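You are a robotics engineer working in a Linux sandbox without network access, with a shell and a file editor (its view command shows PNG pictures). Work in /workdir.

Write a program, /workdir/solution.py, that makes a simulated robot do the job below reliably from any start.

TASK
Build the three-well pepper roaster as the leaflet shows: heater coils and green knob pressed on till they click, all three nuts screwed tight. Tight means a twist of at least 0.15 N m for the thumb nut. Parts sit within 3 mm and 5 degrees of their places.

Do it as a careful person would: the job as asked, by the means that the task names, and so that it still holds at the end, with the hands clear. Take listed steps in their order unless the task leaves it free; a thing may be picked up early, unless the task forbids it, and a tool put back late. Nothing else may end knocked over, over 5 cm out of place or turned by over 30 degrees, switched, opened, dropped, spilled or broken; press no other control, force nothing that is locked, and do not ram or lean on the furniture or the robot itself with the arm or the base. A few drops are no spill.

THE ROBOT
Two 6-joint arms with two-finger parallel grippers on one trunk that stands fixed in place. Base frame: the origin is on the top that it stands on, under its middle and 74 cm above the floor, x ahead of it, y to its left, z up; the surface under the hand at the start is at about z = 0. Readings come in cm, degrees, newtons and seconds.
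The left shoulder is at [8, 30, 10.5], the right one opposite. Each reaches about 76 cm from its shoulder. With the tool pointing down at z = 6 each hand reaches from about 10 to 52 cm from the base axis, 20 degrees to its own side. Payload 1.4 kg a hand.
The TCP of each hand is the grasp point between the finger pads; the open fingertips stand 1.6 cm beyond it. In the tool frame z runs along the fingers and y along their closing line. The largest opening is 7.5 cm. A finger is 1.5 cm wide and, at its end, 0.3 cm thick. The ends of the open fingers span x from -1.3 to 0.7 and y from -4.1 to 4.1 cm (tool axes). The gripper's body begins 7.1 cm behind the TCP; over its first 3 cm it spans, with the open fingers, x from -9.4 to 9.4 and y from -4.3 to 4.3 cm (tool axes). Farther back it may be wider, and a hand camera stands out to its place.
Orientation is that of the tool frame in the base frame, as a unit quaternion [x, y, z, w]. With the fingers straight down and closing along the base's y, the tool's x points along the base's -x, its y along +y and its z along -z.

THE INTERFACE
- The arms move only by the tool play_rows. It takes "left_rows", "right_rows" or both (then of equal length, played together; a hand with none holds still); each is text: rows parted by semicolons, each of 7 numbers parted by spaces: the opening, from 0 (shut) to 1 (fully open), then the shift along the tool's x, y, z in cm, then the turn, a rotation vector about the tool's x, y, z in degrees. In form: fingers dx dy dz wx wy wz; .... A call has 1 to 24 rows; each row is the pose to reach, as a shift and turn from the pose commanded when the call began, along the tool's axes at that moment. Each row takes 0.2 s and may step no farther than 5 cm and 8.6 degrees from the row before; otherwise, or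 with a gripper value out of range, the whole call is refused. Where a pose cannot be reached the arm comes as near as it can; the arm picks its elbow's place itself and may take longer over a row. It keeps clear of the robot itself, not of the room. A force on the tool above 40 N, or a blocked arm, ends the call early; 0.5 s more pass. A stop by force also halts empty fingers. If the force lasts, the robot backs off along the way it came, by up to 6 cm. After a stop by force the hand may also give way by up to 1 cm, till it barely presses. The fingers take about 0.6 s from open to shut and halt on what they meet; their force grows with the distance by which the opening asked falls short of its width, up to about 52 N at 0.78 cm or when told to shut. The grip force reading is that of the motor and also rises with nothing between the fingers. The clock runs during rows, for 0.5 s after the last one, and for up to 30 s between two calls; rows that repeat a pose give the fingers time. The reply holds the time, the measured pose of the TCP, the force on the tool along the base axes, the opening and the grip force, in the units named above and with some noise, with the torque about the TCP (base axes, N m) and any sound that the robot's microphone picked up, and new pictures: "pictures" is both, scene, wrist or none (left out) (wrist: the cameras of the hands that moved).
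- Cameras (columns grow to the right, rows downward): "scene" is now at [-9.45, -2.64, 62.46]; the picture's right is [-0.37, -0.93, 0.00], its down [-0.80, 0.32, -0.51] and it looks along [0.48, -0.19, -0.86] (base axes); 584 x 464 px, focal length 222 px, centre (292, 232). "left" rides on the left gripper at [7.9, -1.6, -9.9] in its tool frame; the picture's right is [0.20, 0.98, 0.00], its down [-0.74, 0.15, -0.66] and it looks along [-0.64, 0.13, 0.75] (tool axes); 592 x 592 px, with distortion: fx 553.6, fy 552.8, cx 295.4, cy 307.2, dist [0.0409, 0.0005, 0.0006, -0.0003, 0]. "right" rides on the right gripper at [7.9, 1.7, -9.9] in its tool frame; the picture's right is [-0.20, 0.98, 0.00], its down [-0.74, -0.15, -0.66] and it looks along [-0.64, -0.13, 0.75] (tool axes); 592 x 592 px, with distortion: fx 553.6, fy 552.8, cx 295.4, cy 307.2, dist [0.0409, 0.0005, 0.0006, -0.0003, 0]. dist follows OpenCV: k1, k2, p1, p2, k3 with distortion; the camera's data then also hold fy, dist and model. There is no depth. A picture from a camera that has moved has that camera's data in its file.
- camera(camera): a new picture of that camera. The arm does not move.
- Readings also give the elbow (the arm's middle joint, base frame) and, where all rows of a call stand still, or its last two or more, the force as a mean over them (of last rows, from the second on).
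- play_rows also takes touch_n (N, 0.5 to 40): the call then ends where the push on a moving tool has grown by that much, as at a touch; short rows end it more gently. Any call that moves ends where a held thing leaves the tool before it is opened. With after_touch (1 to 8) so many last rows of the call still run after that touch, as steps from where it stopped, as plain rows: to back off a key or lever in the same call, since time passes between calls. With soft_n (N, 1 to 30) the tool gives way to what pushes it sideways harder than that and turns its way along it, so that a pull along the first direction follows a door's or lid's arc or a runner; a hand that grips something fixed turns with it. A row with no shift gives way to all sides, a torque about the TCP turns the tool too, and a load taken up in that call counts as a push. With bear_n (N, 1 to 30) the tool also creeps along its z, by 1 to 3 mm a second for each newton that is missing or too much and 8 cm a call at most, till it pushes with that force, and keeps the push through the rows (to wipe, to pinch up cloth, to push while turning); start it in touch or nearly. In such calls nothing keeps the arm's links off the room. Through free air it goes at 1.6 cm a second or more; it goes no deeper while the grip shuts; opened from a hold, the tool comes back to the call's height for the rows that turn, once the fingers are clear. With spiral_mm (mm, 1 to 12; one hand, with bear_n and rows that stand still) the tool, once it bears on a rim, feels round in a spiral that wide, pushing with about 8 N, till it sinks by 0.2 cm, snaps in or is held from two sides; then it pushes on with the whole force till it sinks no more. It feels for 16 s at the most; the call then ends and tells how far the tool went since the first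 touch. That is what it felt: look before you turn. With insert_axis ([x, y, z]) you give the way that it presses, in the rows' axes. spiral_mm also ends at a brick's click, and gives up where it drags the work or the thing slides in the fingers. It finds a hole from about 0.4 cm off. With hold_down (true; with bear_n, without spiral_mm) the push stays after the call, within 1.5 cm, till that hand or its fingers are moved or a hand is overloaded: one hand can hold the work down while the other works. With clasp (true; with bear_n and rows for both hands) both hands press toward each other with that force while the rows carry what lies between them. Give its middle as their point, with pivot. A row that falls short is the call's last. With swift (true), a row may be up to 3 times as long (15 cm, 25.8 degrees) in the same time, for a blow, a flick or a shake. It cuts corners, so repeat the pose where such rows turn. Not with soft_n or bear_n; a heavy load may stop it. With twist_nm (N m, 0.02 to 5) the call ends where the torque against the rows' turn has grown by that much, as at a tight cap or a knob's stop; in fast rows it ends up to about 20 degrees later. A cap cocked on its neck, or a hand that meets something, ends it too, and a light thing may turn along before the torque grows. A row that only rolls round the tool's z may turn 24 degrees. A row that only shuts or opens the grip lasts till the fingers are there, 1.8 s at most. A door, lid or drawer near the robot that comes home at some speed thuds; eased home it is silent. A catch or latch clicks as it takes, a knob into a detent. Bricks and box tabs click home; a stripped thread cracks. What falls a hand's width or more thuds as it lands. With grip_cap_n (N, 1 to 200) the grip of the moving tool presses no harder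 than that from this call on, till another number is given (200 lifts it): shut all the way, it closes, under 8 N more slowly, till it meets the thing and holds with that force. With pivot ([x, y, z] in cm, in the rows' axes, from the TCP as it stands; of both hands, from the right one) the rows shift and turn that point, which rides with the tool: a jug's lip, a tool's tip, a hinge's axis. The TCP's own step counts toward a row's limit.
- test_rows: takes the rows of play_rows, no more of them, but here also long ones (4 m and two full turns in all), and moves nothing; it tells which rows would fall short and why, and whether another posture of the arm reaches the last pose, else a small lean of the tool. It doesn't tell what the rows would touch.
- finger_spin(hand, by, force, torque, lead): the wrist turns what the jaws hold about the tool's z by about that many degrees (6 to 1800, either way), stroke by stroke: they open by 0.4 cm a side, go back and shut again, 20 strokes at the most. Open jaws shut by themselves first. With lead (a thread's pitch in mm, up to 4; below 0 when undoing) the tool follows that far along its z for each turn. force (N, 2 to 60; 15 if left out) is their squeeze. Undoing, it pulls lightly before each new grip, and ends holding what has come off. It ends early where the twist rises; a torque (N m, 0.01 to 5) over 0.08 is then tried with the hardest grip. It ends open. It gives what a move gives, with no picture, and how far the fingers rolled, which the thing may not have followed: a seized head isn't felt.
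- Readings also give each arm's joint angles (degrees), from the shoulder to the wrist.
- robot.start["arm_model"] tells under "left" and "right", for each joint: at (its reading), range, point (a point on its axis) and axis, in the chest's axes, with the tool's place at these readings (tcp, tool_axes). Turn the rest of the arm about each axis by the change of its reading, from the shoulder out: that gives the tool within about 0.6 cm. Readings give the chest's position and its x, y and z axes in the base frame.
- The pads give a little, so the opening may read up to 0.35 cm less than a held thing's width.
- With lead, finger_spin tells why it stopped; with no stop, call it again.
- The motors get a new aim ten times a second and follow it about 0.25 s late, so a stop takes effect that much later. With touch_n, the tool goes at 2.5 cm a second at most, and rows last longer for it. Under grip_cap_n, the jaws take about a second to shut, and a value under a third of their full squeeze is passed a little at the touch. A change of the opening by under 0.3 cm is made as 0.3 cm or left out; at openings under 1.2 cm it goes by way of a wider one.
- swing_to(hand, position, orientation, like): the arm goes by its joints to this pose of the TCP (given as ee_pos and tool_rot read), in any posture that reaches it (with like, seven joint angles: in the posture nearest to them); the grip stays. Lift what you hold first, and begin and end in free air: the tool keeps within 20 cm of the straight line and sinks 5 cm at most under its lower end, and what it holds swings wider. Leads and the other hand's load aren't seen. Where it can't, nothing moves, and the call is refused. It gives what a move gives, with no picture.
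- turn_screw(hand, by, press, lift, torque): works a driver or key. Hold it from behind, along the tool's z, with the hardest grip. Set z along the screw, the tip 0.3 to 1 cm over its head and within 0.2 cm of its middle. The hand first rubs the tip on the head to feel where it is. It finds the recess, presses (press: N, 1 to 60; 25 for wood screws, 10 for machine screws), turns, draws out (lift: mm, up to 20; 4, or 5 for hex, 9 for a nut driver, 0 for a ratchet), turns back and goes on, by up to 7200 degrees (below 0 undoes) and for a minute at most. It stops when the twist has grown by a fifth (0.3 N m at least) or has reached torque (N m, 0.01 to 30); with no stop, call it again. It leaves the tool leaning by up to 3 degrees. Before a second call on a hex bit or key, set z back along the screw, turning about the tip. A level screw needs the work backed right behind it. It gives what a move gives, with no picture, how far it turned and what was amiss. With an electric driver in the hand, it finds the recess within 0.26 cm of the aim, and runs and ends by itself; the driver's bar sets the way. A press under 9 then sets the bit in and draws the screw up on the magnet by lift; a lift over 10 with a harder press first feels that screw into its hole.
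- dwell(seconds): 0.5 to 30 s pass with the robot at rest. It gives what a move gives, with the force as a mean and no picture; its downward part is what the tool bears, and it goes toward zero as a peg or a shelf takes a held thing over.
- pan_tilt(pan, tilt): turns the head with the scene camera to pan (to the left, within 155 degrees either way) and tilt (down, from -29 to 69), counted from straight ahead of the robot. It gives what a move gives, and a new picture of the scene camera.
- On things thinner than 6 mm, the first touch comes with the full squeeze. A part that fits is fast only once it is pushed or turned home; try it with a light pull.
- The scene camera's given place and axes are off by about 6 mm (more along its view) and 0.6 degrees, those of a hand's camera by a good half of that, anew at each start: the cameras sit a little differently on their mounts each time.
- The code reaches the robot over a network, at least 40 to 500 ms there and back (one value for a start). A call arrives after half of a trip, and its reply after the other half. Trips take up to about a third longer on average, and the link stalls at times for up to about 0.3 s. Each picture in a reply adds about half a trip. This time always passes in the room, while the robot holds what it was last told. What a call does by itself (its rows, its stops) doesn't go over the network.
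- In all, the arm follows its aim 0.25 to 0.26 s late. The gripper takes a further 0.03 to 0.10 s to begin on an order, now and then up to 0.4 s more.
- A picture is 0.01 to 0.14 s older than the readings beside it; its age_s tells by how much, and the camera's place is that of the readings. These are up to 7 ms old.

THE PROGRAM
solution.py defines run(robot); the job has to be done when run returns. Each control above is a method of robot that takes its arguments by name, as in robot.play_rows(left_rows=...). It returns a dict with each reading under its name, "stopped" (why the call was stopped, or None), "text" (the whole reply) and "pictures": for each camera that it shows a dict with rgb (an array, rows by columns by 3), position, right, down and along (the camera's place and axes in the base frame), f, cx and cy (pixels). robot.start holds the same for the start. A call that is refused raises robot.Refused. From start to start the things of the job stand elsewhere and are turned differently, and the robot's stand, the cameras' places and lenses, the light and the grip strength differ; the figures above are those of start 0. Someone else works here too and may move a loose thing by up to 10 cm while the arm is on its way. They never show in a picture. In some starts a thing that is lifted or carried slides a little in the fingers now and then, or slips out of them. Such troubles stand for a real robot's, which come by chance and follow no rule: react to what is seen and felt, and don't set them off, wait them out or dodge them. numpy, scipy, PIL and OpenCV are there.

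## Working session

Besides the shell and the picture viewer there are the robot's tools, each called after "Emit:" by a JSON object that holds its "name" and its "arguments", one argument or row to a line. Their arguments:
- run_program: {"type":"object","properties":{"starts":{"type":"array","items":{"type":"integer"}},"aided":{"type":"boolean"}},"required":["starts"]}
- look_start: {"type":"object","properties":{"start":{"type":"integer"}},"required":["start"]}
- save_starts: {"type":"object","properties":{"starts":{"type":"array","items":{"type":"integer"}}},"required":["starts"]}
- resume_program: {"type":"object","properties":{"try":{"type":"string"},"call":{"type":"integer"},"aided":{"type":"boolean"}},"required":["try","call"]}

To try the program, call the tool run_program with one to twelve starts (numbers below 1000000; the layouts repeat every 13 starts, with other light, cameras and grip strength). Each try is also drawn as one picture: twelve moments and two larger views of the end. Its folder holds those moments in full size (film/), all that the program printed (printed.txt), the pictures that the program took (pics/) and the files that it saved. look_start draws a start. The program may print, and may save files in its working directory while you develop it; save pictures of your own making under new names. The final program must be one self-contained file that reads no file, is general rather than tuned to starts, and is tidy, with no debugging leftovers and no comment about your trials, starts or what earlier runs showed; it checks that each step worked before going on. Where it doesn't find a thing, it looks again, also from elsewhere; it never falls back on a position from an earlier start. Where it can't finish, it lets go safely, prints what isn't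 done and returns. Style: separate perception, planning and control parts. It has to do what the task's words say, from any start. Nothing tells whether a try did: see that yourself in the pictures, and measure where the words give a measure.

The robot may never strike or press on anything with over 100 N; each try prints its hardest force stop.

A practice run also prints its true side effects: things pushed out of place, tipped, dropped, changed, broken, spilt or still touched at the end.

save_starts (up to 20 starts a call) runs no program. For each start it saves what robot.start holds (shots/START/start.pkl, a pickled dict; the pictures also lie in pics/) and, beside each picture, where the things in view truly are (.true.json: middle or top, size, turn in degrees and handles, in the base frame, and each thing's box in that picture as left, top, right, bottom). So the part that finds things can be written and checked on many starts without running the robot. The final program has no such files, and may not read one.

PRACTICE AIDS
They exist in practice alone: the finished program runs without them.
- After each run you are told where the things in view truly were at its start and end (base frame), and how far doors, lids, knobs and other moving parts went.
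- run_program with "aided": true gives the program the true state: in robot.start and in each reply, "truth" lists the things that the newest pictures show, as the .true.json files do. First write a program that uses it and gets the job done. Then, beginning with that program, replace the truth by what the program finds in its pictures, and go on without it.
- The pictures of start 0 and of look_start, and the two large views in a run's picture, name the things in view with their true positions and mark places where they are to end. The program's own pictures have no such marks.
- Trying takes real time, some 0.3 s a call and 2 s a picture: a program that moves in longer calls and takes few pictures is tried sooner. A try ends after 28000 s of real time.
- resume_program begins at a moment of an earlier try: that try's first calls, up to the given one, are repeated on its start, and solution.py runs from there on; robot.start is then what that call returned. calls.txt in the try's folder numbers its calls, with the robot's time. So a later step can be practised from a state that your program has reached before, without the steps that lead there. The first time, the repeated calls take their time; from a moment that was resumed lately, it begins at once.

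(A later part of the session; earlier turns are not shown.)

View /workdir/runs/041_start58/film.png

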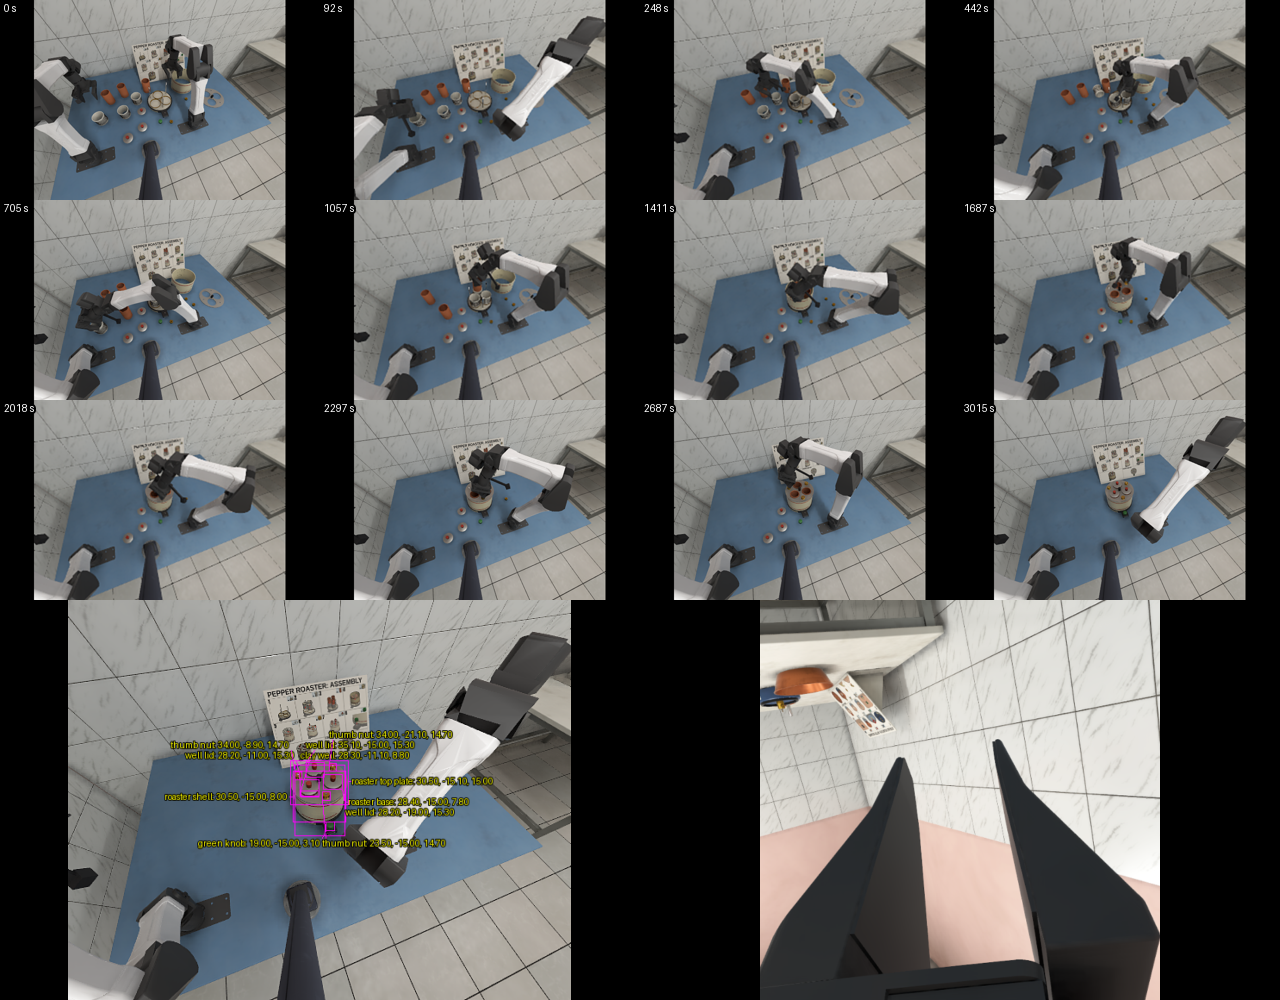

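```bash
cd /workdir/runs/041_start58; ls pics | grep png | awk -F_ '{printf "%s ", $0}' | cut -c1-3500; echo; cat /workdir/dev/dv.py; cat /workdir/dev/mont.py; sed -n 1,258p /workdir/dev/p7_control.py
```

```text
000_left.png 000_right.png 000_scene.png 007_scene.png 011_scene.png 015_left.png 020_right.png 022_scene.png 026_left.png 030_left.png 033_left.png 038_left.png 044_scene.png 046_scene.png 049_left.png 052_left.png 055_left.png 059_left.png 062_left.png 065_left.png 069_left.png 076_left.png 082_left.png 089_left.png 098_left.png 099_scene.png 1003_scene.png 1005_right.png 1009_right.png 1011_right.png 1015_right.png 1017_right.png 1020_right.png 1023_right.png 1027_right.png 1028_scene.png 1030_right.png 1034_right.png 1036_right.png 1038_right.png 103_right.png 1041_right.png 1043_right.png 1046_right.png 1049_right.png 1053_right.png 1054_scene.png 1056_right.png 1059_right.png 1061_right.png 1067_right.png 1069_right.png 106_right.png 1072_right.png 1074_right.png 1076_right.png 1080_right.png 1081_scene.png 1083_right.png 1086_right.png 1088_right.png 1091_right.png 1093_right.png 1096_right.png 1099_right.png 1109_right.png 110_right.png 113_right.png 117_scene.png 119_scene.png 121_right.png 125_right.png 130_right.png 133_right.png 136_right.png 141_scene.png 144_scene.png 146_left.png 151_right.png 154_right.png 158_right.png 161_right.png 164_right.png 168_right.png 171_right.png 181_right.png 182_scene.png 184_right.png 188_right.png 192_right.png 195_right.png 197_right.png 205_scene.png 208_left.png 211_right.png 215_right.png 218_right.png 223_right.png 227_right.png 235_scene.png 237_right.png 240_right.png 244_right.png 248_right.png 251_right.png 256_right.png 261_right.png 269_scene.png 273_left.png 275_left.png 278_left.png 282_left.png 285_left.png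 288_left.png 291_left.png 297_left.png 302_left.png 316_left.png 320_left.png 325_left.png 330_left.png 335_left.png 351_left.png 352_scene.png 356_right.png 361_right.png 364_right.png 371_right.png 373_right.png 376_right.png 380_right.png 383_right.png 391_right.png 392_scene.png 394_right.png 398_right.png 401_right.png 404_right.png 406_right.png 409_right.png 411_right.png 419_right.png 420_scene.png 423_left.png 428_left.png 431_left.png 435_left.png 438_left.png 441_left.png 446_left.png 451_left.png 456_left.png 464_left.png 465_scene.png 469_right.png 473_right.png 476_right.png 480_right.png 482_right.png 485_right.png 486_scene.png 491_right.png 498_right.png 508_right.png 514_right.png 515_scene.png 518_right.png 522_right.png 525_right.png 529_right.png 532_right.png 535_right.png 537_right.png 543_right.png 544_scene.png 547_right.png 550_right.png 552_right.png 555_right.png 557_right.png 560_right.png 565_right.png 572_right.png 574_right.png 578_right.png 597_right.png 617_right.png 636_right.png 656_right.png 675_right.png 695_right.png 700_scene.png 702_right.png 705_right.png 707_right.png 710_right.png 712_right.png 714_right.png 719_right.png 723_right.png 729_right.png 731_right.png 736_right.png 752_right.png 768_right.png 785_right.png 801_right.png 817_right.png 834_right.png 844_scene.png 847_right.png 849_right.png 851_right.png 854_right.png 856_right.png 858_right.png 862_right.png 866_right.png 870_right.png 876_right.png 878_right.png 881_right.png 901_right.png 920_right.png 939_right.png 959_right.png 978_right.png 997_right.png 

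import sys,json,copy,pickle,time,glob,os
for _f in sorted(glob.glob('/workdir/dev/p[0-9]_*.py')): exec(compile(open(_f).read(),_f,'exec'))
np.set_printoptions(precision=2,suppress=True,linewidth=200)
def loadp(f):
    d=json.load(open(f+'.json')); d['rgb']=cv2.imread(f+'.png')[:,:,::-1]; return d
def draw(v,outs,sc=1,rot=True,text=''):
    im=cv2.resize(np.clip(v.rgb,0,255).astype(np.uint8),None,fx=sc,fy=sc,interpolation=cv2.INTER_CUBIC).copy()
    h=cv2.resize(v.hidden.astype(np.uint8),im.shape[1::-1],interpolation=cv2.INTER_NEAREST)
    im[(h>0)&(cv2.erode(h,np.ones((3,3)))==0)]=(255,0,255)
    for o in outs:
        if not len(o): continue
        off,w=o.search(3)
        for p,a,b in zip(o.pixels,off,w):
            c=(0,255,0) if b>0.2 and abs(a)<1 else (255,255,0) if b>0.2 else (255,0,0)
            q=((p+0.5)*sc-0.5).round().astype(int); cv2.rectangle(im,tuple(q),tuple(q+(1 if sc>1 else 0)),c,-1)
    im=np.ascontiguousarray(im[::-1,::-1]) if rot and im.shape[0]==im.shape[1] else im
    cv2.putText(im,text,(4,14),0,0.45,(255,255,0),1)
    return im
def drawall(W,v,sc=1,text='',sp=4):
    return draw(v,[body_outline(v,p.body,W.bodies([p]),sp) for p in W.parts if p.known],sc,text=text)
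def sheet(ims,cols,out='/tmp/m1.png'):
    h=max(i.shape[0] for i in ims); w=max(i.shape[1] for i in ims)
    W=np.zeros((h*((len(ims)+cols-1)//cols),w*min(cols,len(ims)),3),np.uint8)
    for k,i in enumerate(ims): W[k//cols*h:k//cols*h+i.shape[0],k%cols*w:k%cols*w+i.shape[1]]=i
    cv2.imwrite(out,W[:,:,::-1])
KIND={'roaster base':'base','clay well':'well','heater coil':'coil','roaster shell':'shell','roaster top plate':'plate','well lid':'lid','thumb nut':'nut','green knob':'knob'}
def read_pose(r,s): return pose(r[s+'_ee_pos'],Rotation.from_quat(r[s+'_tool_rot']).as_matrix())
def world_of(r):
    W=World()
    for s,h in W.hands.items(): h.read(joints_for(s,read_pose(r,s)),np.zeros(6),r[s+'_finger_gap'])
    return W
def truth_frame(t):
    T=pose([*t['centre'][:2],t['foot_top_z'][0]],about_z(t['yaw']+90))
    return T@pose([2.1,0,0]) if t['name']=='roaster base' else T
#END
sys.modules.setdefault('solmod',sys.modules[__name__])
def lv(run,tag):
    return lf(glob.glob(f'/workdir/runs/{run}/v{tag}_*.pkl')[0])
def lf(f):
    d=pickle.load(open(f,'rb'))
    if np.asarray(d['picture']['rgb']).ndim<3: d['picture']['rgb']=cv2.imdecode(d['picture']['rgb'],1)
    return d
def crop(run,tag,x,y,w,s=480):
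    im=np.ascontiguousarray(np.asarray(lv(run,tag)['picture']['rgb'])[::-1,::-1]); return (255*(cv2.resize(im[y:y+w,x:x+w],(s,s),interpolation=cv2.INTER_CUBIC)/255.)**.75).astype(np.uint8)
def ck(path):
    return pickle.load(open(glob.glob('/workdir/runs/'+path)[0],'rb'))[0]
def redraw(run,tag,sc=1):
    d=lv(run,tag); W=d['world']; v=W.view(d['name'],d['picture']); W.mask_robot(v)
    for p in W.parts:
        if p.known and v.covers(p.body): W.find(v,p)
    return drawall(W,v,sc,tag)
import sys,glob
from PIL import Image, ImageDraw
def mont(fs,out='/tmp/m1.png',cols=3,sc=1.0,rot=True):
    ims=[]
    for f in fs:
        im=Image.open(f).convert('RGB')
        if rot and 'scene' not in f and not f.endswith('jpg') and im.size==(592,592): im=im.rotate(180)
        im=im.resize((int(im.width*sc),int(im.height*sc)),Image.LANCZOS)
        ImageDraw.Draw(im).text((4,4),f.split('/')[-1],fill=(255,255,0)); ims.append(im)
    w=max(i.width for i in ims);h=max(i.height for i in ims)
    W=Image.new('RGB',(w*min(cols,len(ims)),h*((len(ims)+cols-1)//cols)))
    for i,im in enumerate(ims): W.paste(im,((i%cols)*w,(i//cols)*h))
    W.save(out)
if __name__=='__main__':
    a=sys.argv[1:]; mont(a[3:],a[0],int(a[1]),float(a[2]))
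# ======================================================================================
# Control: moving the soft arms exactly, and pushing with a known force
# ======================================================================================
MOST_ROWS, ROW_SHIFT, ROW_TURN = 24, 4.9, 8.5
SHAKE, CALMING = FRICTION * (1, 1, -1, 1, 1, 1), np.linspace(1.5, 0.6, 8)
SLUGGISH = np.array([0.0, 0.0, 0.0, 0.4, 0.4, 0.4])
REST_NOISE, AIM_DOUBT, ASTRAY = 0.1, 0.5, (4.0, 10.0)
FULL_GRIP = 200


class Arm:
    """Drives one arm in joint space.

    `aim` is the posture that is believed to be commanded: the one to which the arm goes when shaken free of friction.
    """

    def __init__(self, rig, side):
        self.rig, self.side, self.hand = rig, side, rig.world.hands[side]
        self.aim, self.doubt, self.opening, self.load = None, AIM_DOUBT, WIDEST, None
        self.twist, self.sounds, self.halt = 0.0, [], None

    def read(self, reply):
        rotation = Rotation.from_quat(reply[self.side + "_tool_rot"]).as_matrix()
        joints = joints_for(self.side, pose(reply[self.side + "_ee_pos"], rotation))
        if joints is None:
            joints = np.delete(reply[self.side + "_joint angles"], 2)
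        if self.aim is None:
            self.aim, self.doubt = joints, AIM_DOUBT
        else:
            self.doubt = min(np.hypot(self.doubt, 0.004 * np.abs(joints - self.hand.joints).max() + 0.02), AIM_DOUBT)
        self.hand.read(joints, joints - self.aim, reply[self.side + "_finger_gap"])
        self.twist = reply[self.side + "_moment"][2]

    @property
    def clicked(self):
        """Whether what it has heard ends with a part snapping home, and not popping off."""
        return str(self.sounds).rfind("snap") > str(self.sounds).rfind("pop")

    def space(self, floor=0.0):
        return Space(self.rig.world, self.side, self.load, floor=floor)

    def aim_for(self, joints, force=0.0, point=ORIGIN):
        """The command that brings the true joints here while the tool bears down at a point with a force."""
        aim = joints - self.hand.errors(joints) + bearing_down(self.side, joints, force, point)
        if self.load is not None:
            carried = self.hand.footing @ tool_pose(self.side, joints) @ self.load.relative
            aim -= bearing_down(self.side, joints, WEIGHT[self.load.kind], carried[:3, 3])
        return aim

    def _next_rows(self, aims):
        """Takes one call's postures off a list, with more between those far apart. Gives their rows, and the last."""
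        start, before, rows = inverse(tool_pose(self.side, self.aim)), self.aim, [np.zeros(6)]
        while aims and len(rows) <= MOST_ROWS and np.linalg.norm(rows[-1][3:]) < 120:
            row = motion_twist(start @ tool_pose(self.side, aims[0]), ORIGIN)
            if (np.linalg.norm((row - rows[-1]).reshape(2, 3), axis=1) > (ROW_SHIFT, ROW_TURN)).any():
                aims.insert(0, (before + aims[0]) / 2)
            else:
                before = aims.pop(0)
                rows.append(row)
        return ";".join(" ".join(f"{value:.4f}" for value in (self.opening / WIDEST, *row)) for row in rows[1:]), before

    def play(self, aims, opening=None, may_stop=False, **options):
        """Plays these commanded postures, one a row. Gives the last reply."""
        lead_in = np.linspace(self.aim, aims[0], 2 + int(np.abs(aims[0] - self.aim).max() / 2.5))[1:-1]
        aims = list(np.clip(np.vstack([lead_in, aims]), JOINT_LOW + 0.3, JOINT_HIGH - 0.3))
        self.opening, way = self.opening if opening is None else opening, np.vstack([self.aim, aims])
        while True:
            rows, last = self._next_rows(aims)
            reply = self.rig.robot.play_rows(**{self.side + "_rows": rows}, **options)
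            self.halt, short = reply["stopped"], "out of reach" in reply["text"]
            self.aim = None if self.halt or short else last
            self.sounds += [reply["heard"]] if reply.get("heard") else []
            self.rig.read(reply)
            if short and not self.halt and self._astray(last):
                if not may_stop:
                    self._retrace(way)
                self.halt = "held back by its own limits"
            if self.halt and not may_stop:
                raise Trouble(f"the {self.side} arm was {self.halt}")
            if self.halt or not aims:
                return reply

    def _retrace(self, way):
        """Goes back a little along a way on which it got stuck."""
        distances = np.abs(way - self.hand.joints).max(1)
        back = list(takewhile(lambda index: distances[index] < 25, range(np.argmin(distances) - 1, -1, -1)))
        if back:
            self.play(way[back], may_stop=True)

    def grip(self, opening, force=FULL_GRIP):
        self.play([self.aim] * 2, opening, grip_cap_n=force)

    def view(self):
        """A picture from the hand's camera, with the arm at rest."""
        return self.rig.view(self.side, self.play([self.aim], pictures="wrist"))

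    def travel(self, goal, opening=None, floor=0.0):
        """Goes to a posture by a clear way."""
        space = self.space(floor)
        if opening is not None and opening < self.hand.gap - 0.3 and space.gap(space.here, opening) > 1.0:
            self.grip(opening)
        self.follow(space, *space.route(goal, max(opening or 0.0, self.hand.gap)), opening)

    def follow(self, space, path, gaps, opening=None):
        """Goes along a path, the slower the closer it comes to things."""
        lengths = np.array([space.stride(start, end) for start, end in zip(path, path[1:])]) + 1e-3
        speeds = np.clip(0.5 + 0.85 * ndimage.minimum_filter1d(gaps, 3), 0.6, 3.8)
        way = np.r_[0, np.cumsum(lengths)]
        speeds = np.minimum(speeds, np.sqrt(1.0 + 1.6 * np.minimum(way, way[-1] - way)))
        times = np.r_[0, np.cumsum(2 * lengths / (speeds[1:] + speeds[:-1]))]
        moments = np.linspace(0, times[-1], 2 + int(times[-1]))[1:]
        self._lead(np.array([np.interp(moments, times, column) for column in np.transpose(path)]).T, opening, 0.0)
        self._revise_aim()
        if self._astray(path[-1] - self.hand.errors(path[-1])):
            raise Trouble(f"the {self.side} arm did not get to its goal")

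    def _astray(self, joints):
        """Whether the tool is far from where these readings would have it."""
        miss = motion_twist(inverse(tool_pose(self.side, joints)) @ tool_pose(self.side, self.hand.joints), ORIGIN)
        return (np.linalg.norm(miss.reshape(2, 3), axis=1) > ASTRAY).any()

    def _revise_aim(self):
        """In free air the joints rest within their friction of the command, so a belief beyond that is wrong."""
        resting = self.aim_for(self.hand.true_joints)
        beyond = np.abs(self.aim - resting) > 1.25 * FRICTION + 0.25
        self.aim = np.where(beyond, resting + np.clip(self.aim - resting, -FRICTION, FRICTION), self.aim)
        self.doubt = AIM_DOUBT if beyond.any() else self.doubt

    def withdraw(self, height):
        """Goes up till the TCP is this high, leaning only where the arm is too short for that."""
        space = self.space()
        path = space.escape(height, self.hand.gap)
        if len(path) > 2:
            self.follow(space, path, 0.25 * np.arange(len(path)))

    def park(self, swing=None):
        goal = PARKED[self.side] if swing is None else np.r_[swing, PARKED[self.side][1:]]
        if np.abs(self.hand.true_joints - goal).max() > 8:
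            self.travel(goal)

    def go_above(self, tool, lifts, opening=None):
        """Travels to the first of these heights above a pose that the arm can reach."""
        space = self.space()
        postures = [space.solve(shifted(tool, lift * UP), 0.5) for lift in lifts]
        postures = [joints for joints in postures if joints is not None]
        if not postures:
            raise Trouble(f"the {self.side} arm is too short")
        self.travel(postures[0], opening)

    def _postures(self, tools):
        path = [joints_for(self.side, inverse(self.hand.footing) @ tool) for tool in tools]
        if any(joints is None or joint_room(joints - self.hand.errors(joints)) < -1 for joints in path):
            raise Trouble(f"the {self.side} arm is too short")
        return path

    def _line(self, tool, speed, circle=0.0):
        """True joint angles along the straight way to a pose, `speed` cm apart, or winding round it in a level circle."""
        start = self.hand.frame
        twist = motion_twist(tool @ inverse(start), start[:3, 3])
        count = 1 + int(max(np.linalg.norm(twist[:3]), 0.2 * np.linalg.norm(twist[3:])) / speed)
        return self._postures([shifted(twist_motion(step / count * twist, start[:3, 3]) @ start,
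                                       circle * min(1, step / 4, (count - step) / 4) * direction(36 * step))
                               for step in range(1, count + 1)])

    def _lead(self, path, opening, haste, force=0.0, point=ORIGIN, **options):
        """Plays a path with each joint led by its friction, and the sluggish wrist by its speed."""
        steps, ways = np.diff([self.hand.true_joints, *path], axis=0), [np.zeros(6)]
        for step in steps:
            ways.append(np.clip(ways[-1] + step / 0.5, -1, 1))
        leads = 0.85 * FRICTION * ways[1:] + haste * SLUGGISH * np.vstack([steps[1:], np.zeros(6)])
        self.play([self.aim_for(joints, force, point) + lead for joints, lead in zip(path, leads)], opening, **options)

    def sweep(self, tools, opening, force, point, **options):
        """Goes through these poses, one a row, and bears down at a point."""
        self._lead(self._postures(tools), opening, 1.0, force, point, **options)

    def rise(self, height):
        """Goes straight up, and makes up for it once where the hand falls short."""
        tool = shifted(self.hand.frame, height * UP)
        for _ in range(2):
            self._lead(self._line(tool, 0.6), None, 0.0)
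            self._revise_aim()
            if self.hand.frame[2, 3] > tool[2, 3] - 0.45:
                break

    def _shake(self, aim):
        """The joints' shares of a shake. Close to the robot's own body, it goes along that and not toward it."""
        def room(shake):
            return min(guard_gap(self.side, aim + size * shake) for size in (-CALMING[0], CALMING[0]))
        if room(SHAKE) > 0.6:
            return SHAKE
        return max((SHAKE * (1, 1, 1, *signs) * (first, 1, 1, 1, 1, 1) for first, *signs in product((1, -1), repeat=4)), key=room)

    def ease(self, tool, speed, calming=CALMING, circle=0.0):
        """Goes to a nearby pose under a fine shake that frees the joints of friction, and then dies away."""
        line = self._line(tool, speed, circle)
        aims = [self.aim_for(joints) for joints in line]
        sizes = np.r_[np.full((len(aims) + 1) // 2, 1.1), calming]
        shake = np.repeat(sizes * (-1) ** np.arange(len(sizes))[::-1], 2)
        middles = np.vstack([aims, np.tile(aims[-1], (len(shake) - len(aims), 1))])
        self.play(np.vstack([middles + shake[:, None] * self._shake(aims[-1]), aims[-1]]))
        return line[-1]

    def miss(self, tool):
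        """How far the fingertips, or the foot of the load, are from where this pose has them."""
        spot = TIP * UP if self.load is None else self.load.relative[:3, 3]
        return np.linalg.norm((carry(self.hand.frame, spot) - carry(tool, spot)) * (1, 1, 0.5))

    def settle(self, tool, within, tries=4):
        """Brings the tool to a nearby pose in free air. How it misses tells what is truly commanded."""
        for _ in range(tries):
            goal = self.ease(tool, 0.6)
            gain = self.doubt ** 2 / (self.doubt ** 2 + REST_NOISE ** 2)
            self.aim = self.aim + max(gain, 0.4) * np.clip(self.hand.true_joints - goal, -2.5, 2.5)
            self.doubt *= np.sqrt(1 - gain)
            if self.miss(tool) < within:
                return
        if self.miss(tool) > 1.0:
            raise Trouble(f"the {self.side} hand is held up")

    def push(self, tool, point, forces, shake=0.0):
        """Bears down at a point with these forces, one a row. Tells whether a limit ended that."""
        joints = self._postures([tool])[0]
        aims = np.array([self.aim_for(joints, force, point) for force in forces])
        aims[:-1] += shake * np.outer((-1) ** (np.arange(len(aims) - 1) // 2), self._shake(aims[0]))
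        self.play(aims, may_stop=True)
        return self.halt is not None


class Rig:
    """The robot with its two arms, and the world that its readings and pictures keep up to date."""

    def __init__(self, robot):
        self.robot, self.world = robot, World()
        self.arms = {side: Arm(self, side) for side in SHOULDER}
        self.read(robot.start)

    def read(self, reply):
        for arm in self.arms.values():
            arm.read(reply)
        if "pop" in str(reply.get("heard")):
            self.world.note_pop()

    def view(self, name, reply=None):
        """The picture of a camera in a reply, or a new one, with the robot masked out."""
        reply = self.robot.camera(camera=name) if reply is None else reply
        view = self.world.view(name, reply["pictures"][name])
        if name in self.world.uncalibrated and self.arms[name].load is None and self.world.observe_fingers(view):
            self.world.uncalibrated.remove(name)
        self.world.mask_robot(view)
        return view

    def use(self, side):
        """Gives an arm, with the other one out of its way."""
        self.arms[OTHER[side]].park()
        return self.arms[side]
```

```bash
cd /workdir/runs/041_start58; sed -n 75,330p calls.txt | awk '{printf "%s:%s%s ", $1,$2,($4=="camera"?"c":"")}'; echo; cat pics/$(ls pics | grep json | sed -n 30p)
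```

```text
75:242.5 76:248.2 77:249.2 78:254.4 79:259.1 80:260.1 81:266.0 82:267.0 83:267.9 84:269.7 85:271.4 86:272.4 87:277.0 88:278.4 89:279.8 90:280.0c 91:285.5 92:285.8c 93:292.7 94:293.7 95:304.8 96:307.7 97:308.7 98:314.5 99:319.1 100:323.7 101:324.6 102:330.6 103:331.6 104:332.5 105:334.7 106:336.5 107:337.5 108:340.7 109:342.1 110:343.8 111:344.1c 112:349.5 113:353.5 114:353.7c 115:359.2 116:360.2 117:370.1 118:375.9 119:377.1 120:378.1 121:383.6 122:388.1 123:389.1 124:395.2 125:396.4 126:397.3 127:399.6 128:401.3 129:402.3 130:409.9 131:412.3 132:413.3 133:418.7 134:423.3 135:424.2 136:429.2 137:433.8 138:434.8 139:439.0 140:440.6 141:442.2 142:443.8 143:445.3 144:447.1 145:448.5 146:450.5 147:451.4 148:452.1c 149:457.9 150:458.9 151:464.5 152:469.1 153:473.7 154:474.7 155:480.6 156:481.9 157:482.9 158:484.6 159:486.4 160:487.4 161:491.7 162:492.7 163:498.6 164:503.2 165:508.8 166:510.1 167:511.5 168:513.5 169:513.8c 170:520.2 171:523.9 172:524.8 173:532.1 174:537.4 175:538.3 176:544.0 177:548.6 178:549.5 179:555.4 180:558.0 181:559.0 182:564.1 183:565.5 184:567.2 185:568.6 186:569.6 187:575.8 188:578.0 189:579.0 190:584.6 191:589.2 192:594.8 193:596.1 194:597.7 195:600.5 196:601.7 197:601.9c 198:604.8 199:605.8 200:615.4 201:618.8 202:619.7 203:626.3 204:627.2 205:631.8 206:632.8 207:638.6 208:643.2 209:644.2 210:650.8 211:653.0 212:654.0 213:659.8 214:661.1 215:662.9 216:664.1 217:665.1 218:672.5 219:676.9 220:681.3 221:682.3 222:688.5 223:693.1 224:698.7 225:699.6 226:700.8 227:703.2 228:704.6 229:704.8c 230:711.3 231:714.9 232:718.7 233:719.7 234:727.8 235:728.7 236:734.5 237:739.0 238:740.0 239:746.2 240:747.2 241:748.1 242:750.2 243:752.0 244:753.0 245:760.6 246:762.2 247:763.1 248:769.6 249:774.2 250:775.2 251:781.0 252:785.7 253:790.4 254:795.0 255:795.9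 256:801.6 257:806.2 258:810.8 259:815.4 260:816.3 261:821.1 262:822.7 263:824.3 264:825.8 265:827.9 266:830.3 267:832.7 268:835.3 269:837.0 270:840.2 271:844.5 272:846.8 273:847.8 274:854.4 275:855.6 276:860.2 277:861.1 278:867.5 279:872.5 280:877.0 281:878.0 282:883.9 283:888.4 284:893.0 285:897.6 286:898.6 287:904.3 288:908.8 289:913.4 290:918.0 291:919.0 292:923.4 293:924.9 294:926.5 295:928.1 296:929.6 297:931.1 298:933.3 299:935.9 300:937.7 301:940.9 302:942.2 303:943.4 304:945.6 305:946.8 306:947.7 307:949.0c 308:960.1 309:965.8 310:966.8 311:967.7 312:973.6 313:974.8 314:979.3 315:983.9 316:984.9 317:990.7 318:991.7 319:992.7 320:997.5 321:1002.1 322:1003.5 323:1005.3 324:1006.2 325:1007.2 326:1012.3 327:1013.2 328:1018.9 329:1023.5 330:1024.5 
{"position": [15.71, -2.62, 9.88], "right": [-0.1145, 0.9906, 0.0745], "down": [0.4881, -0.0092, 0.8728], "along": [0.8653, 0.1362, -0.4824], "f": 553.6, "cx": 295.4, "cy": 307.2, "fy": 552.8, "dist": [0.0409, 0.0005, 0.0006, -0.0003, 0], "model": "radial", "age_s": 0.055}
```

```bash
cd /workdir/runs/041_start58/pics; python /workdir/dev/mont.py /tmp/m1.png 3 0.75 297_left.png 302_left.png 316_left.png 330_left.png 335_left.png 351_left.png; grep -n "GRIPS = " -A14 /workdir/dev/p6_plan.py; grep -n "def bearing_down" -B2 -A14 /workdir/dev/p2_robot.py
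```

```text
254:GRIPS = {"coil": Grip(5.3, 7.0, WIDEST, WIDEST, (0.65,), rest=0.12, coax=5.0),
255-         "well": Grip(8.6, 6.0, WIDEST, 7.2, (7.4,)),
256-         "shell": Grip(8.8, 0.35, 2.6, 1.4, (13.2, 8.2, 1.45), aside=8.86, circle=0.35),
257-         "plate": Grip(0.9, 1.6, 3.6, 3.0, (2.0,)),
258-         "nut": Grip(0.35, 2.25, 4.0, 3.6, (1.6,), rest=0.7, coax=3.0),
259-         "lid": Grip(1.75, 1.75, 3.8, 3.2, (0.7,)),
260-         "knob": Grip(0.45, 2.6, 4.4, 3.2, (0.95,), rest=0.3, coax=6.0)}
261-SEATS = {"coil": [ring + FLOOR * UP for ring in RINGS], "well": [ring + FLOOR * UP for ring in RINGS],
262-         "shell": [LEDGE * UP], "plate": [13.6 * UP], "nut": [rod + 14.0 * UP for rod in RODS],
263-         "lid": [ring + 13.7 * UP for ring in RINGS], "knob": [SHAFT + 2.3 * UP]}
264-HOVER, NUT_GRIP_LIFT, THREAD_PITCH, BEST_MERIT = 1.0, 0.25, 0.1, 2.8
265-PITCHES = (0, 7, 14, 21, 28, 35, 42, 50, -10, -20, -28, -36)
266-
267-
268-def lowest_fingertip(tool):
87-
88-
89:def bearing_down(side, joints, force, point):
90-    """How far the joints' commands have to lead them for the tool to bear down at a point with a force."""
91-    return -force * np.degrees(joint_twists(side, joints, point)[2]) / 100 / STIFFNESS
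92-
93-
94-WIDEST, TIP = 7.5, 1.6
95-# A finger's cross sections in the tool frame: z, front x, back x, inner and outer y beyond half the gap.
96-FINGER = np.array([(1.6, 0.6, -0.54, -0.06, 0.19), (0.6, 0.58, -1.7, 0.0, 0.42), (-0.6, 0.53, -2.71, 0.06, 0.62),
97-                   (-2.6, 0.54, -4.48, 0.19, 1.41), (-4.8, 0.6, -9.0, 0.31, 2.27), (-6.3, 0.6, -9.9, 0.38, 2.83)])
98-HOUSING = np.array([(-6.35, 0.9, -10.0, -4.0, 4.0), (-8.5, 0.9, -10.0, -4.0, 4.0)])
99-CAMERA_CASE = np.array([(0.0, 2.0, -2.0, -2.0, 2.0), (-2.6, 2.0, -2.0, -2.0, 2.0)])
100-CAMERA_MOUNT = {"left": pose((7.89, -1.66, -9.93), turn((-34.41, -27.98, 74.76))),
101-                "right": pose((7.89, 1.66, -9.93), turn((-29.49, -36.2, 96.85)))}
102-POLE = (np.array([-1.0, 0.0, 3.0]), np.array([-12.0, 0.0, 60.0]), 4.0)
103-FEET = ([Body([Solid(4.8, 0, 4.0, UNKNOWN)], pose(POLE[0] * (1, 1, 0)))]
```

View /tmp/m1.png

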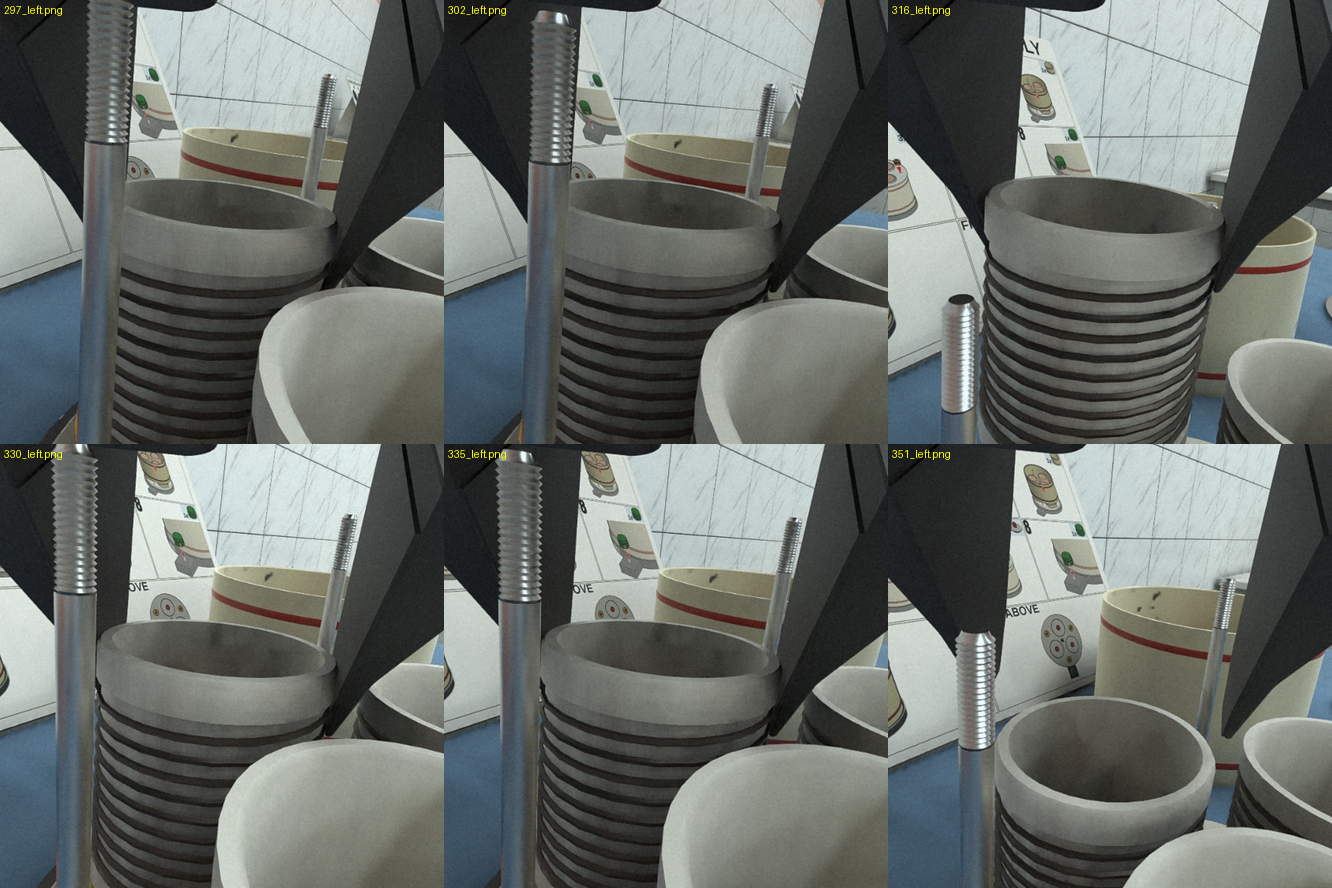

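```bash
cd /workdir/dev
cat > ../solution.py <<'E'
import numpy as np
from scipy.spatial.transform import Rotation
def show(r):
    print(r['left_ee_pos'], r['left_contact_force'], r['left_finger_gap'], r.get('heard'), r['stopped'], [t['centre'] for t in r.get('truth',[]) if 'coil' in t['name']])
def run(robot):
    r=robot.start; print(r['text'][:900]); show(r)
    for k in range(10):
        R=Rotation.from_quat(r['left_tool_rot']).as_matrix(); d=R.T@[0,0,0.5]
        r=robot.play_rows(left_rows=f"0 {d[0]:.3f} {d[1]:.3f} {d[2]:.3f} 0 0 0;0 {d[0]:.3f} {d[1]:.3f} {d[2]:.3f} 0 0 0", pictures='wrist'); show(r)
E
```

```text
(no output)
```

Emit:
{"name": "resume_program", "arguments": {
  "try": "041_start58",
  "call": 302,
  "aided": true
}}

```text
start 58: the program ran to its end; ended at 956 s after 10 calls; force stops 0; side effects: pr heater is still touched; picture: runs/042_start58/film.png
truly, at the start (base frame, cm): roaster base middle [28.4, -15.0, 7.8], turned -90.0 degrees; clay well middle [44.9, -8.7, 5.6], turned -100.0 degrees; clay well middle [45.9, 9.3, 5.6], turned -124.0 degrees; clay well middle [42.7, 20.1, 5.6], turned -107.0 degrees; roaster shell middle [40.5, -38.0, 5.6], turned -89.0 degrees; roaster top plate middle [21.3, -54.7, 1.4], turned -63.0 degrees; well lid middle [26.7, -0.2, 1.6], turned -97.0 degrees; well lid middle [15.1, 1.8, 1.6], turned -95.0 degrees; well lid middle [11.2, 11.7, 1.6], turned -104.0 degrees; heater coil middle [36.3, 1.0, 3.7], turned -89.0 degrees; heater coil middle [27.9, 11.0, 3.7], turned -92.0 degrees; heater coil middle [28.2, 26.4, 3.7], turned -98.0 degrees; thumb nut middle [12.6, -17.2, 0.7], turned -68.0 degrees; thumb nut middle [26.2, -35.2, 0.7], turned -125.0 degrees; green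 knob middle [15.0, -10.3, 0.9], turned -108.0 degrees; leaflet middle [62.2, -26.7, 13.3], turned -92.0 degrees
truly, at the end (base frame, cm): roaster base middle [28.4, -15.0, 7.8], turned -90.0 degrees; clay well middle [26.6, 9.6, 5.6], turned -74.0 degrees; clay well middle [46.0, 9.4, 5.6], turned -123.0 degrees; clay well middle [42.7, 20.1, 5.6], turned -107.0 degrees; roaster shell middle [40.5, -38.0, 5.6], turned -89.0 degrees; roaster top plate middle [21.3, -54.7, 1.4], turned -63.0 degrees; well lid middle [26.7, -0.2, 1.6], turned -97.0 degrees; well lid middle [15.1, 1.8, 1.6], turned -95.0 degrees; well lid middle [11.2, 11.7, 1.6], turned -104.0 degrees; heater coil middle [34.9, -14.7, 11.5], turned 35.0 degrees; heater coil middle [28.2, -19.0, 6.9], turned 167.0 degrees; heater coil middle [28.2, -11.0, 6.9], turned -108.0 degrees; thumb nut middle [12.6, -17.2, 0.7], turned -68.0 degrees; thumb nut middle [26.2, -35.2, 0.7], turned -125.0 degrees; green knob middle [15.0, -10.3, 0.9], turned -108.0 degrees; leaflet middle [62.2, -26.7, 13.3], turned -92.0 degrees
time_s: 942.2
left_ee_pos: [35.52, -13.18, 9.93]
left_tool_rot: [0.505, 0.828, -0.157, 0.188]
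left_contact_force: [1.3, -0.7, 1.0]
left_mean force: [0.03, 0.21, 0.23]
left_moment: [-0.06, 0.07, 0.01]
left_finger_gap: 6.84
left_grasp_force: 53.7
left_joint angles: [53.6, 43.8, 0.0, 51.7, 57.3, 81.6, -7.2]
left_elbow: [18.0, 13.71, 29.61]
right_ee_pos: [16.59, -45.88, 32.01]
right_tool_rot: [0.44, 0.76, -0.209, 0.43]
right_contact_force: [-0.4, 0.1, 0.6]
right_mean force: [0.22, 0.11, 0.0]
right_moment: [-0.01, -0.01, -0.01]
right_finger_gap: 7.49
right_grasp_force: 0.1
right_joint angles: [-59.2, -42.1, 0.0, 98.2, 66.8, 87.4, 2.4]
right_elbow: [-1.97, -16.5, 30.1]
left joints allow a turn about the tool's z of: [110.0, -130.0]
chest position: [-0.0, 0.0, 10.49]
chest axes: [[1.0, 0.0, 0.0], [0.0, 1.0, 0.0], [0.0, 0.0, 1.0]]
head pan, tilt: [-18.9, 55.5]
stops so far: 7
[35.52, -13.18, 9.93] [1.3, -0.7, 1.0] 6.84 None None [[35.1, -15.0, 7.0], [28.2, -19.0, 6.9], [28.2, -11.0, 6.9]]
[35.52, -13.16, 9.92] [-5.6, 7.3, -4.5] 6.84 None None [[35.1, -14.9, 7.0], [28.2, -19.0, 6.9], [28.2, -11.0, 6.9]]
[35.5, -13.13, 10.35] [-6.5, 8.2, -4.8] 6.84 None None [[35.1, -14.9, 7.5], [28.2, -19.0, 6.9], [28.2, -11.0, 6.9]]
[35.26, -12.8, 10.84] [-6.6, 8.3, -4.8] 6.84 None None [[34.8, -14.5, 7.9], [28.2, -19.0, 6.9], [28.2, -11.0, 6.9]]
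[35.28, -12.86, 11.28] [-7.0, 8.7, -5.3] 6.84 None None [[34.9, -14.6, 8.4], [28.2, -19.0, 6.9], [28.2, -11.0, 6.9]]
[35.35, -12.98, 11.88] [-7.1, 8.9, -5.4] 6.84 None None [[35.0, -14.7, 9.0], [28.2, -19.0, 6.9], [28.2, -11.0, 6.9]]
[35.32, -12.87, 12.34] [-6.4, 8.1, -5.3] 6.84 None None [[34.9, -14.6, 9.4], [28.2, -19.0, 6.9], [28.2, -11.0, 6.9]]
[35.3, -12.89, 12.82] [-6.3, 10.1, -5.7] 6.84 None None [[34.9, -14.7, 9.9], [28.2, -19.0, 6.9], [28.2, -11.0, 6.9]]
[35.34, -12.93, 13.37] [-6.4, 8.6, -5.9] 6.84 None None [[34.9, -14.7, 10.4], [28.2, -19.0, 6.9], [28.2, -11.0, 6.9]]
[35.37, -13.0, 13.98] [-4.5, 6.5, -3.7] 6.84 None None [[35.0, -14.8, 11.1], [28.2, -19.0, 6.9], [28.2, -11.0, 6.9]]
[35.37, -12.94, 14.41] [-5.5, 7.8, -4.5] 6.84 None None [[35.0, -14.7, 11.5], [28.2, -19.0, 6.9], [28.2, -11.0, 6.9]]
```

```bash
cd /workdir/dev
cat > ../solution.py <<'E'
def run(robot):
    r=robot.start
    print(' | '.join(l for l in r['text'].split('\n') if not l.startswith(('right','chest','head'))))
    r=robot.camera(camera='left')
    print([t for t in r.get('truth',[]) if 'coil' in t['name']][0])
E
```

```text
(no output)
```

Emit:
{"name": "resume_program", "arguments": {
  "try": "041_start58",
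  "call": 298,
  "aided": true
}}

```text
start 58: the program ran to its end; ended at 934 s after 1 calls; force stops 0; side effects: pr heater is still touched; picture: runs/043_start58/film.png
truly, at the start (base frame, cm): roaster base middle [28.4, -15.0, 7.8], turned -90.0 degrees; clay well middle [44.9, -8.7, 5.6], turned -100.0 degrees; clay well middle [45.9, 9.3, 5.6], turned -124.0 degrees; clay well middle [42.7, 20.1, 5.6], turned -107.0 degrees; roaster shell middle [40.5, -38.0, 5.6], turned -89.0 degrees; roaster top plate middle [21.3, -54.7, 1.4], turned -63.0 degrees; well lid middle [26.7, -0.2, 1.6], turned -97.0 degrees; well lid middle [15.1, 1.8, 1.6], turned -95.0 degrees; well lid middle [11.2, 11.7, 1.6], turned -104.0 degrees; heater coil middle [36.3, 1.0, 3.7], turned -89.0 degrees; heater coil middle [27.9, 11.0, 3.7], turned -92.0 degrees; heater coil middle [28.2, 26.4, 3.7], turned -98.0 degrees; thumb nut middle [12.6, -17.2, 0.7], turned -68.0 degrees; thumb nut middle [26.2, -35.2, 0.7], turned -125.0 degrees; green knob middle [15.0, -10.3, 0.9], turned -108.0 degrees; leaflet middle [62.2, -26.7, 13.3], turned -92.0 degrees
truly, at the end (base frame, cm): roaster base middle [28.4, -15.0, 7.8], turned -90.0 degrees; clay well middle [26.6, 9.6, 5.6], turned -74.0 degrees; clay well middle [46.0, 9.4, 5.6], turned -123.0 degrees; clay well middle [42.7, 20.1, 5.6], turned -107.0 degrees; roaster shell middle [40.5, -38.0, 5.6], turned -89.0 degrees; roaster top plate middle [21.3, -54.7, 1.4], turned -63.0 degrees; well lid middle [26.7, -0.2, 1.6], turned -97.0 degrees; well lid middle [15.1, 1.8, 1.6], turned -95.0 degrees; well lid middle [11.2, 11.7, 1.6], turned -104.0 degrees; heater coil middle [35.1, -14.9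, 6.9], turned 35.0 degrees; heater coil middle [28.2, -19.0, 6.9], turned 167.0 degrees; heater coil middle [28.2, -11.0, 6.9], turned -108.0 degrees; thumb nut middle [12.6, -17.2, 0.7], turned -68.0 degrees; thumb nut middle [26.2, -35.2, 0.7], turned -125.0 degrees; green knob middle [15.0, -10.3, 0.9], turned -108.0 degrees; leaflet middle [62.2, -26.7, 13.3], turned -92.0 degrees
time_s: 933.3 | left_ee_pos: [35.44, -13.12, 9.65] | left_tool_rot: [0.506, 0.828, -0.156, 0.186] | left_contact_force: [-0.8, 2.1, 0.6] | left_moment: [0.03, 0.08, 0.03] | left_finger_gap: 6.84 | left_grasp_force: 52.8 | left_joint angles: [53.7, 43.7, 0.0, 52.5, 56.9, 81.8, -7.2] | left_elbow: [18.02, 13.71, 29.62] | left joints allow a turn about the tool's z of: [110.0, -130.0] | stops so far: 6 | stopped in row 7 (left hand): the arm was blocked; the commanded pose is now the measured one
{'name': 'heater coil', 'centre': [35.1, -14.9, 6.9], 'size': [7.0, 7.0, 7.4], 'yaw': 35.0, 'tilt': 180, 'foot_top_z': [3.2, 10.6]}
```

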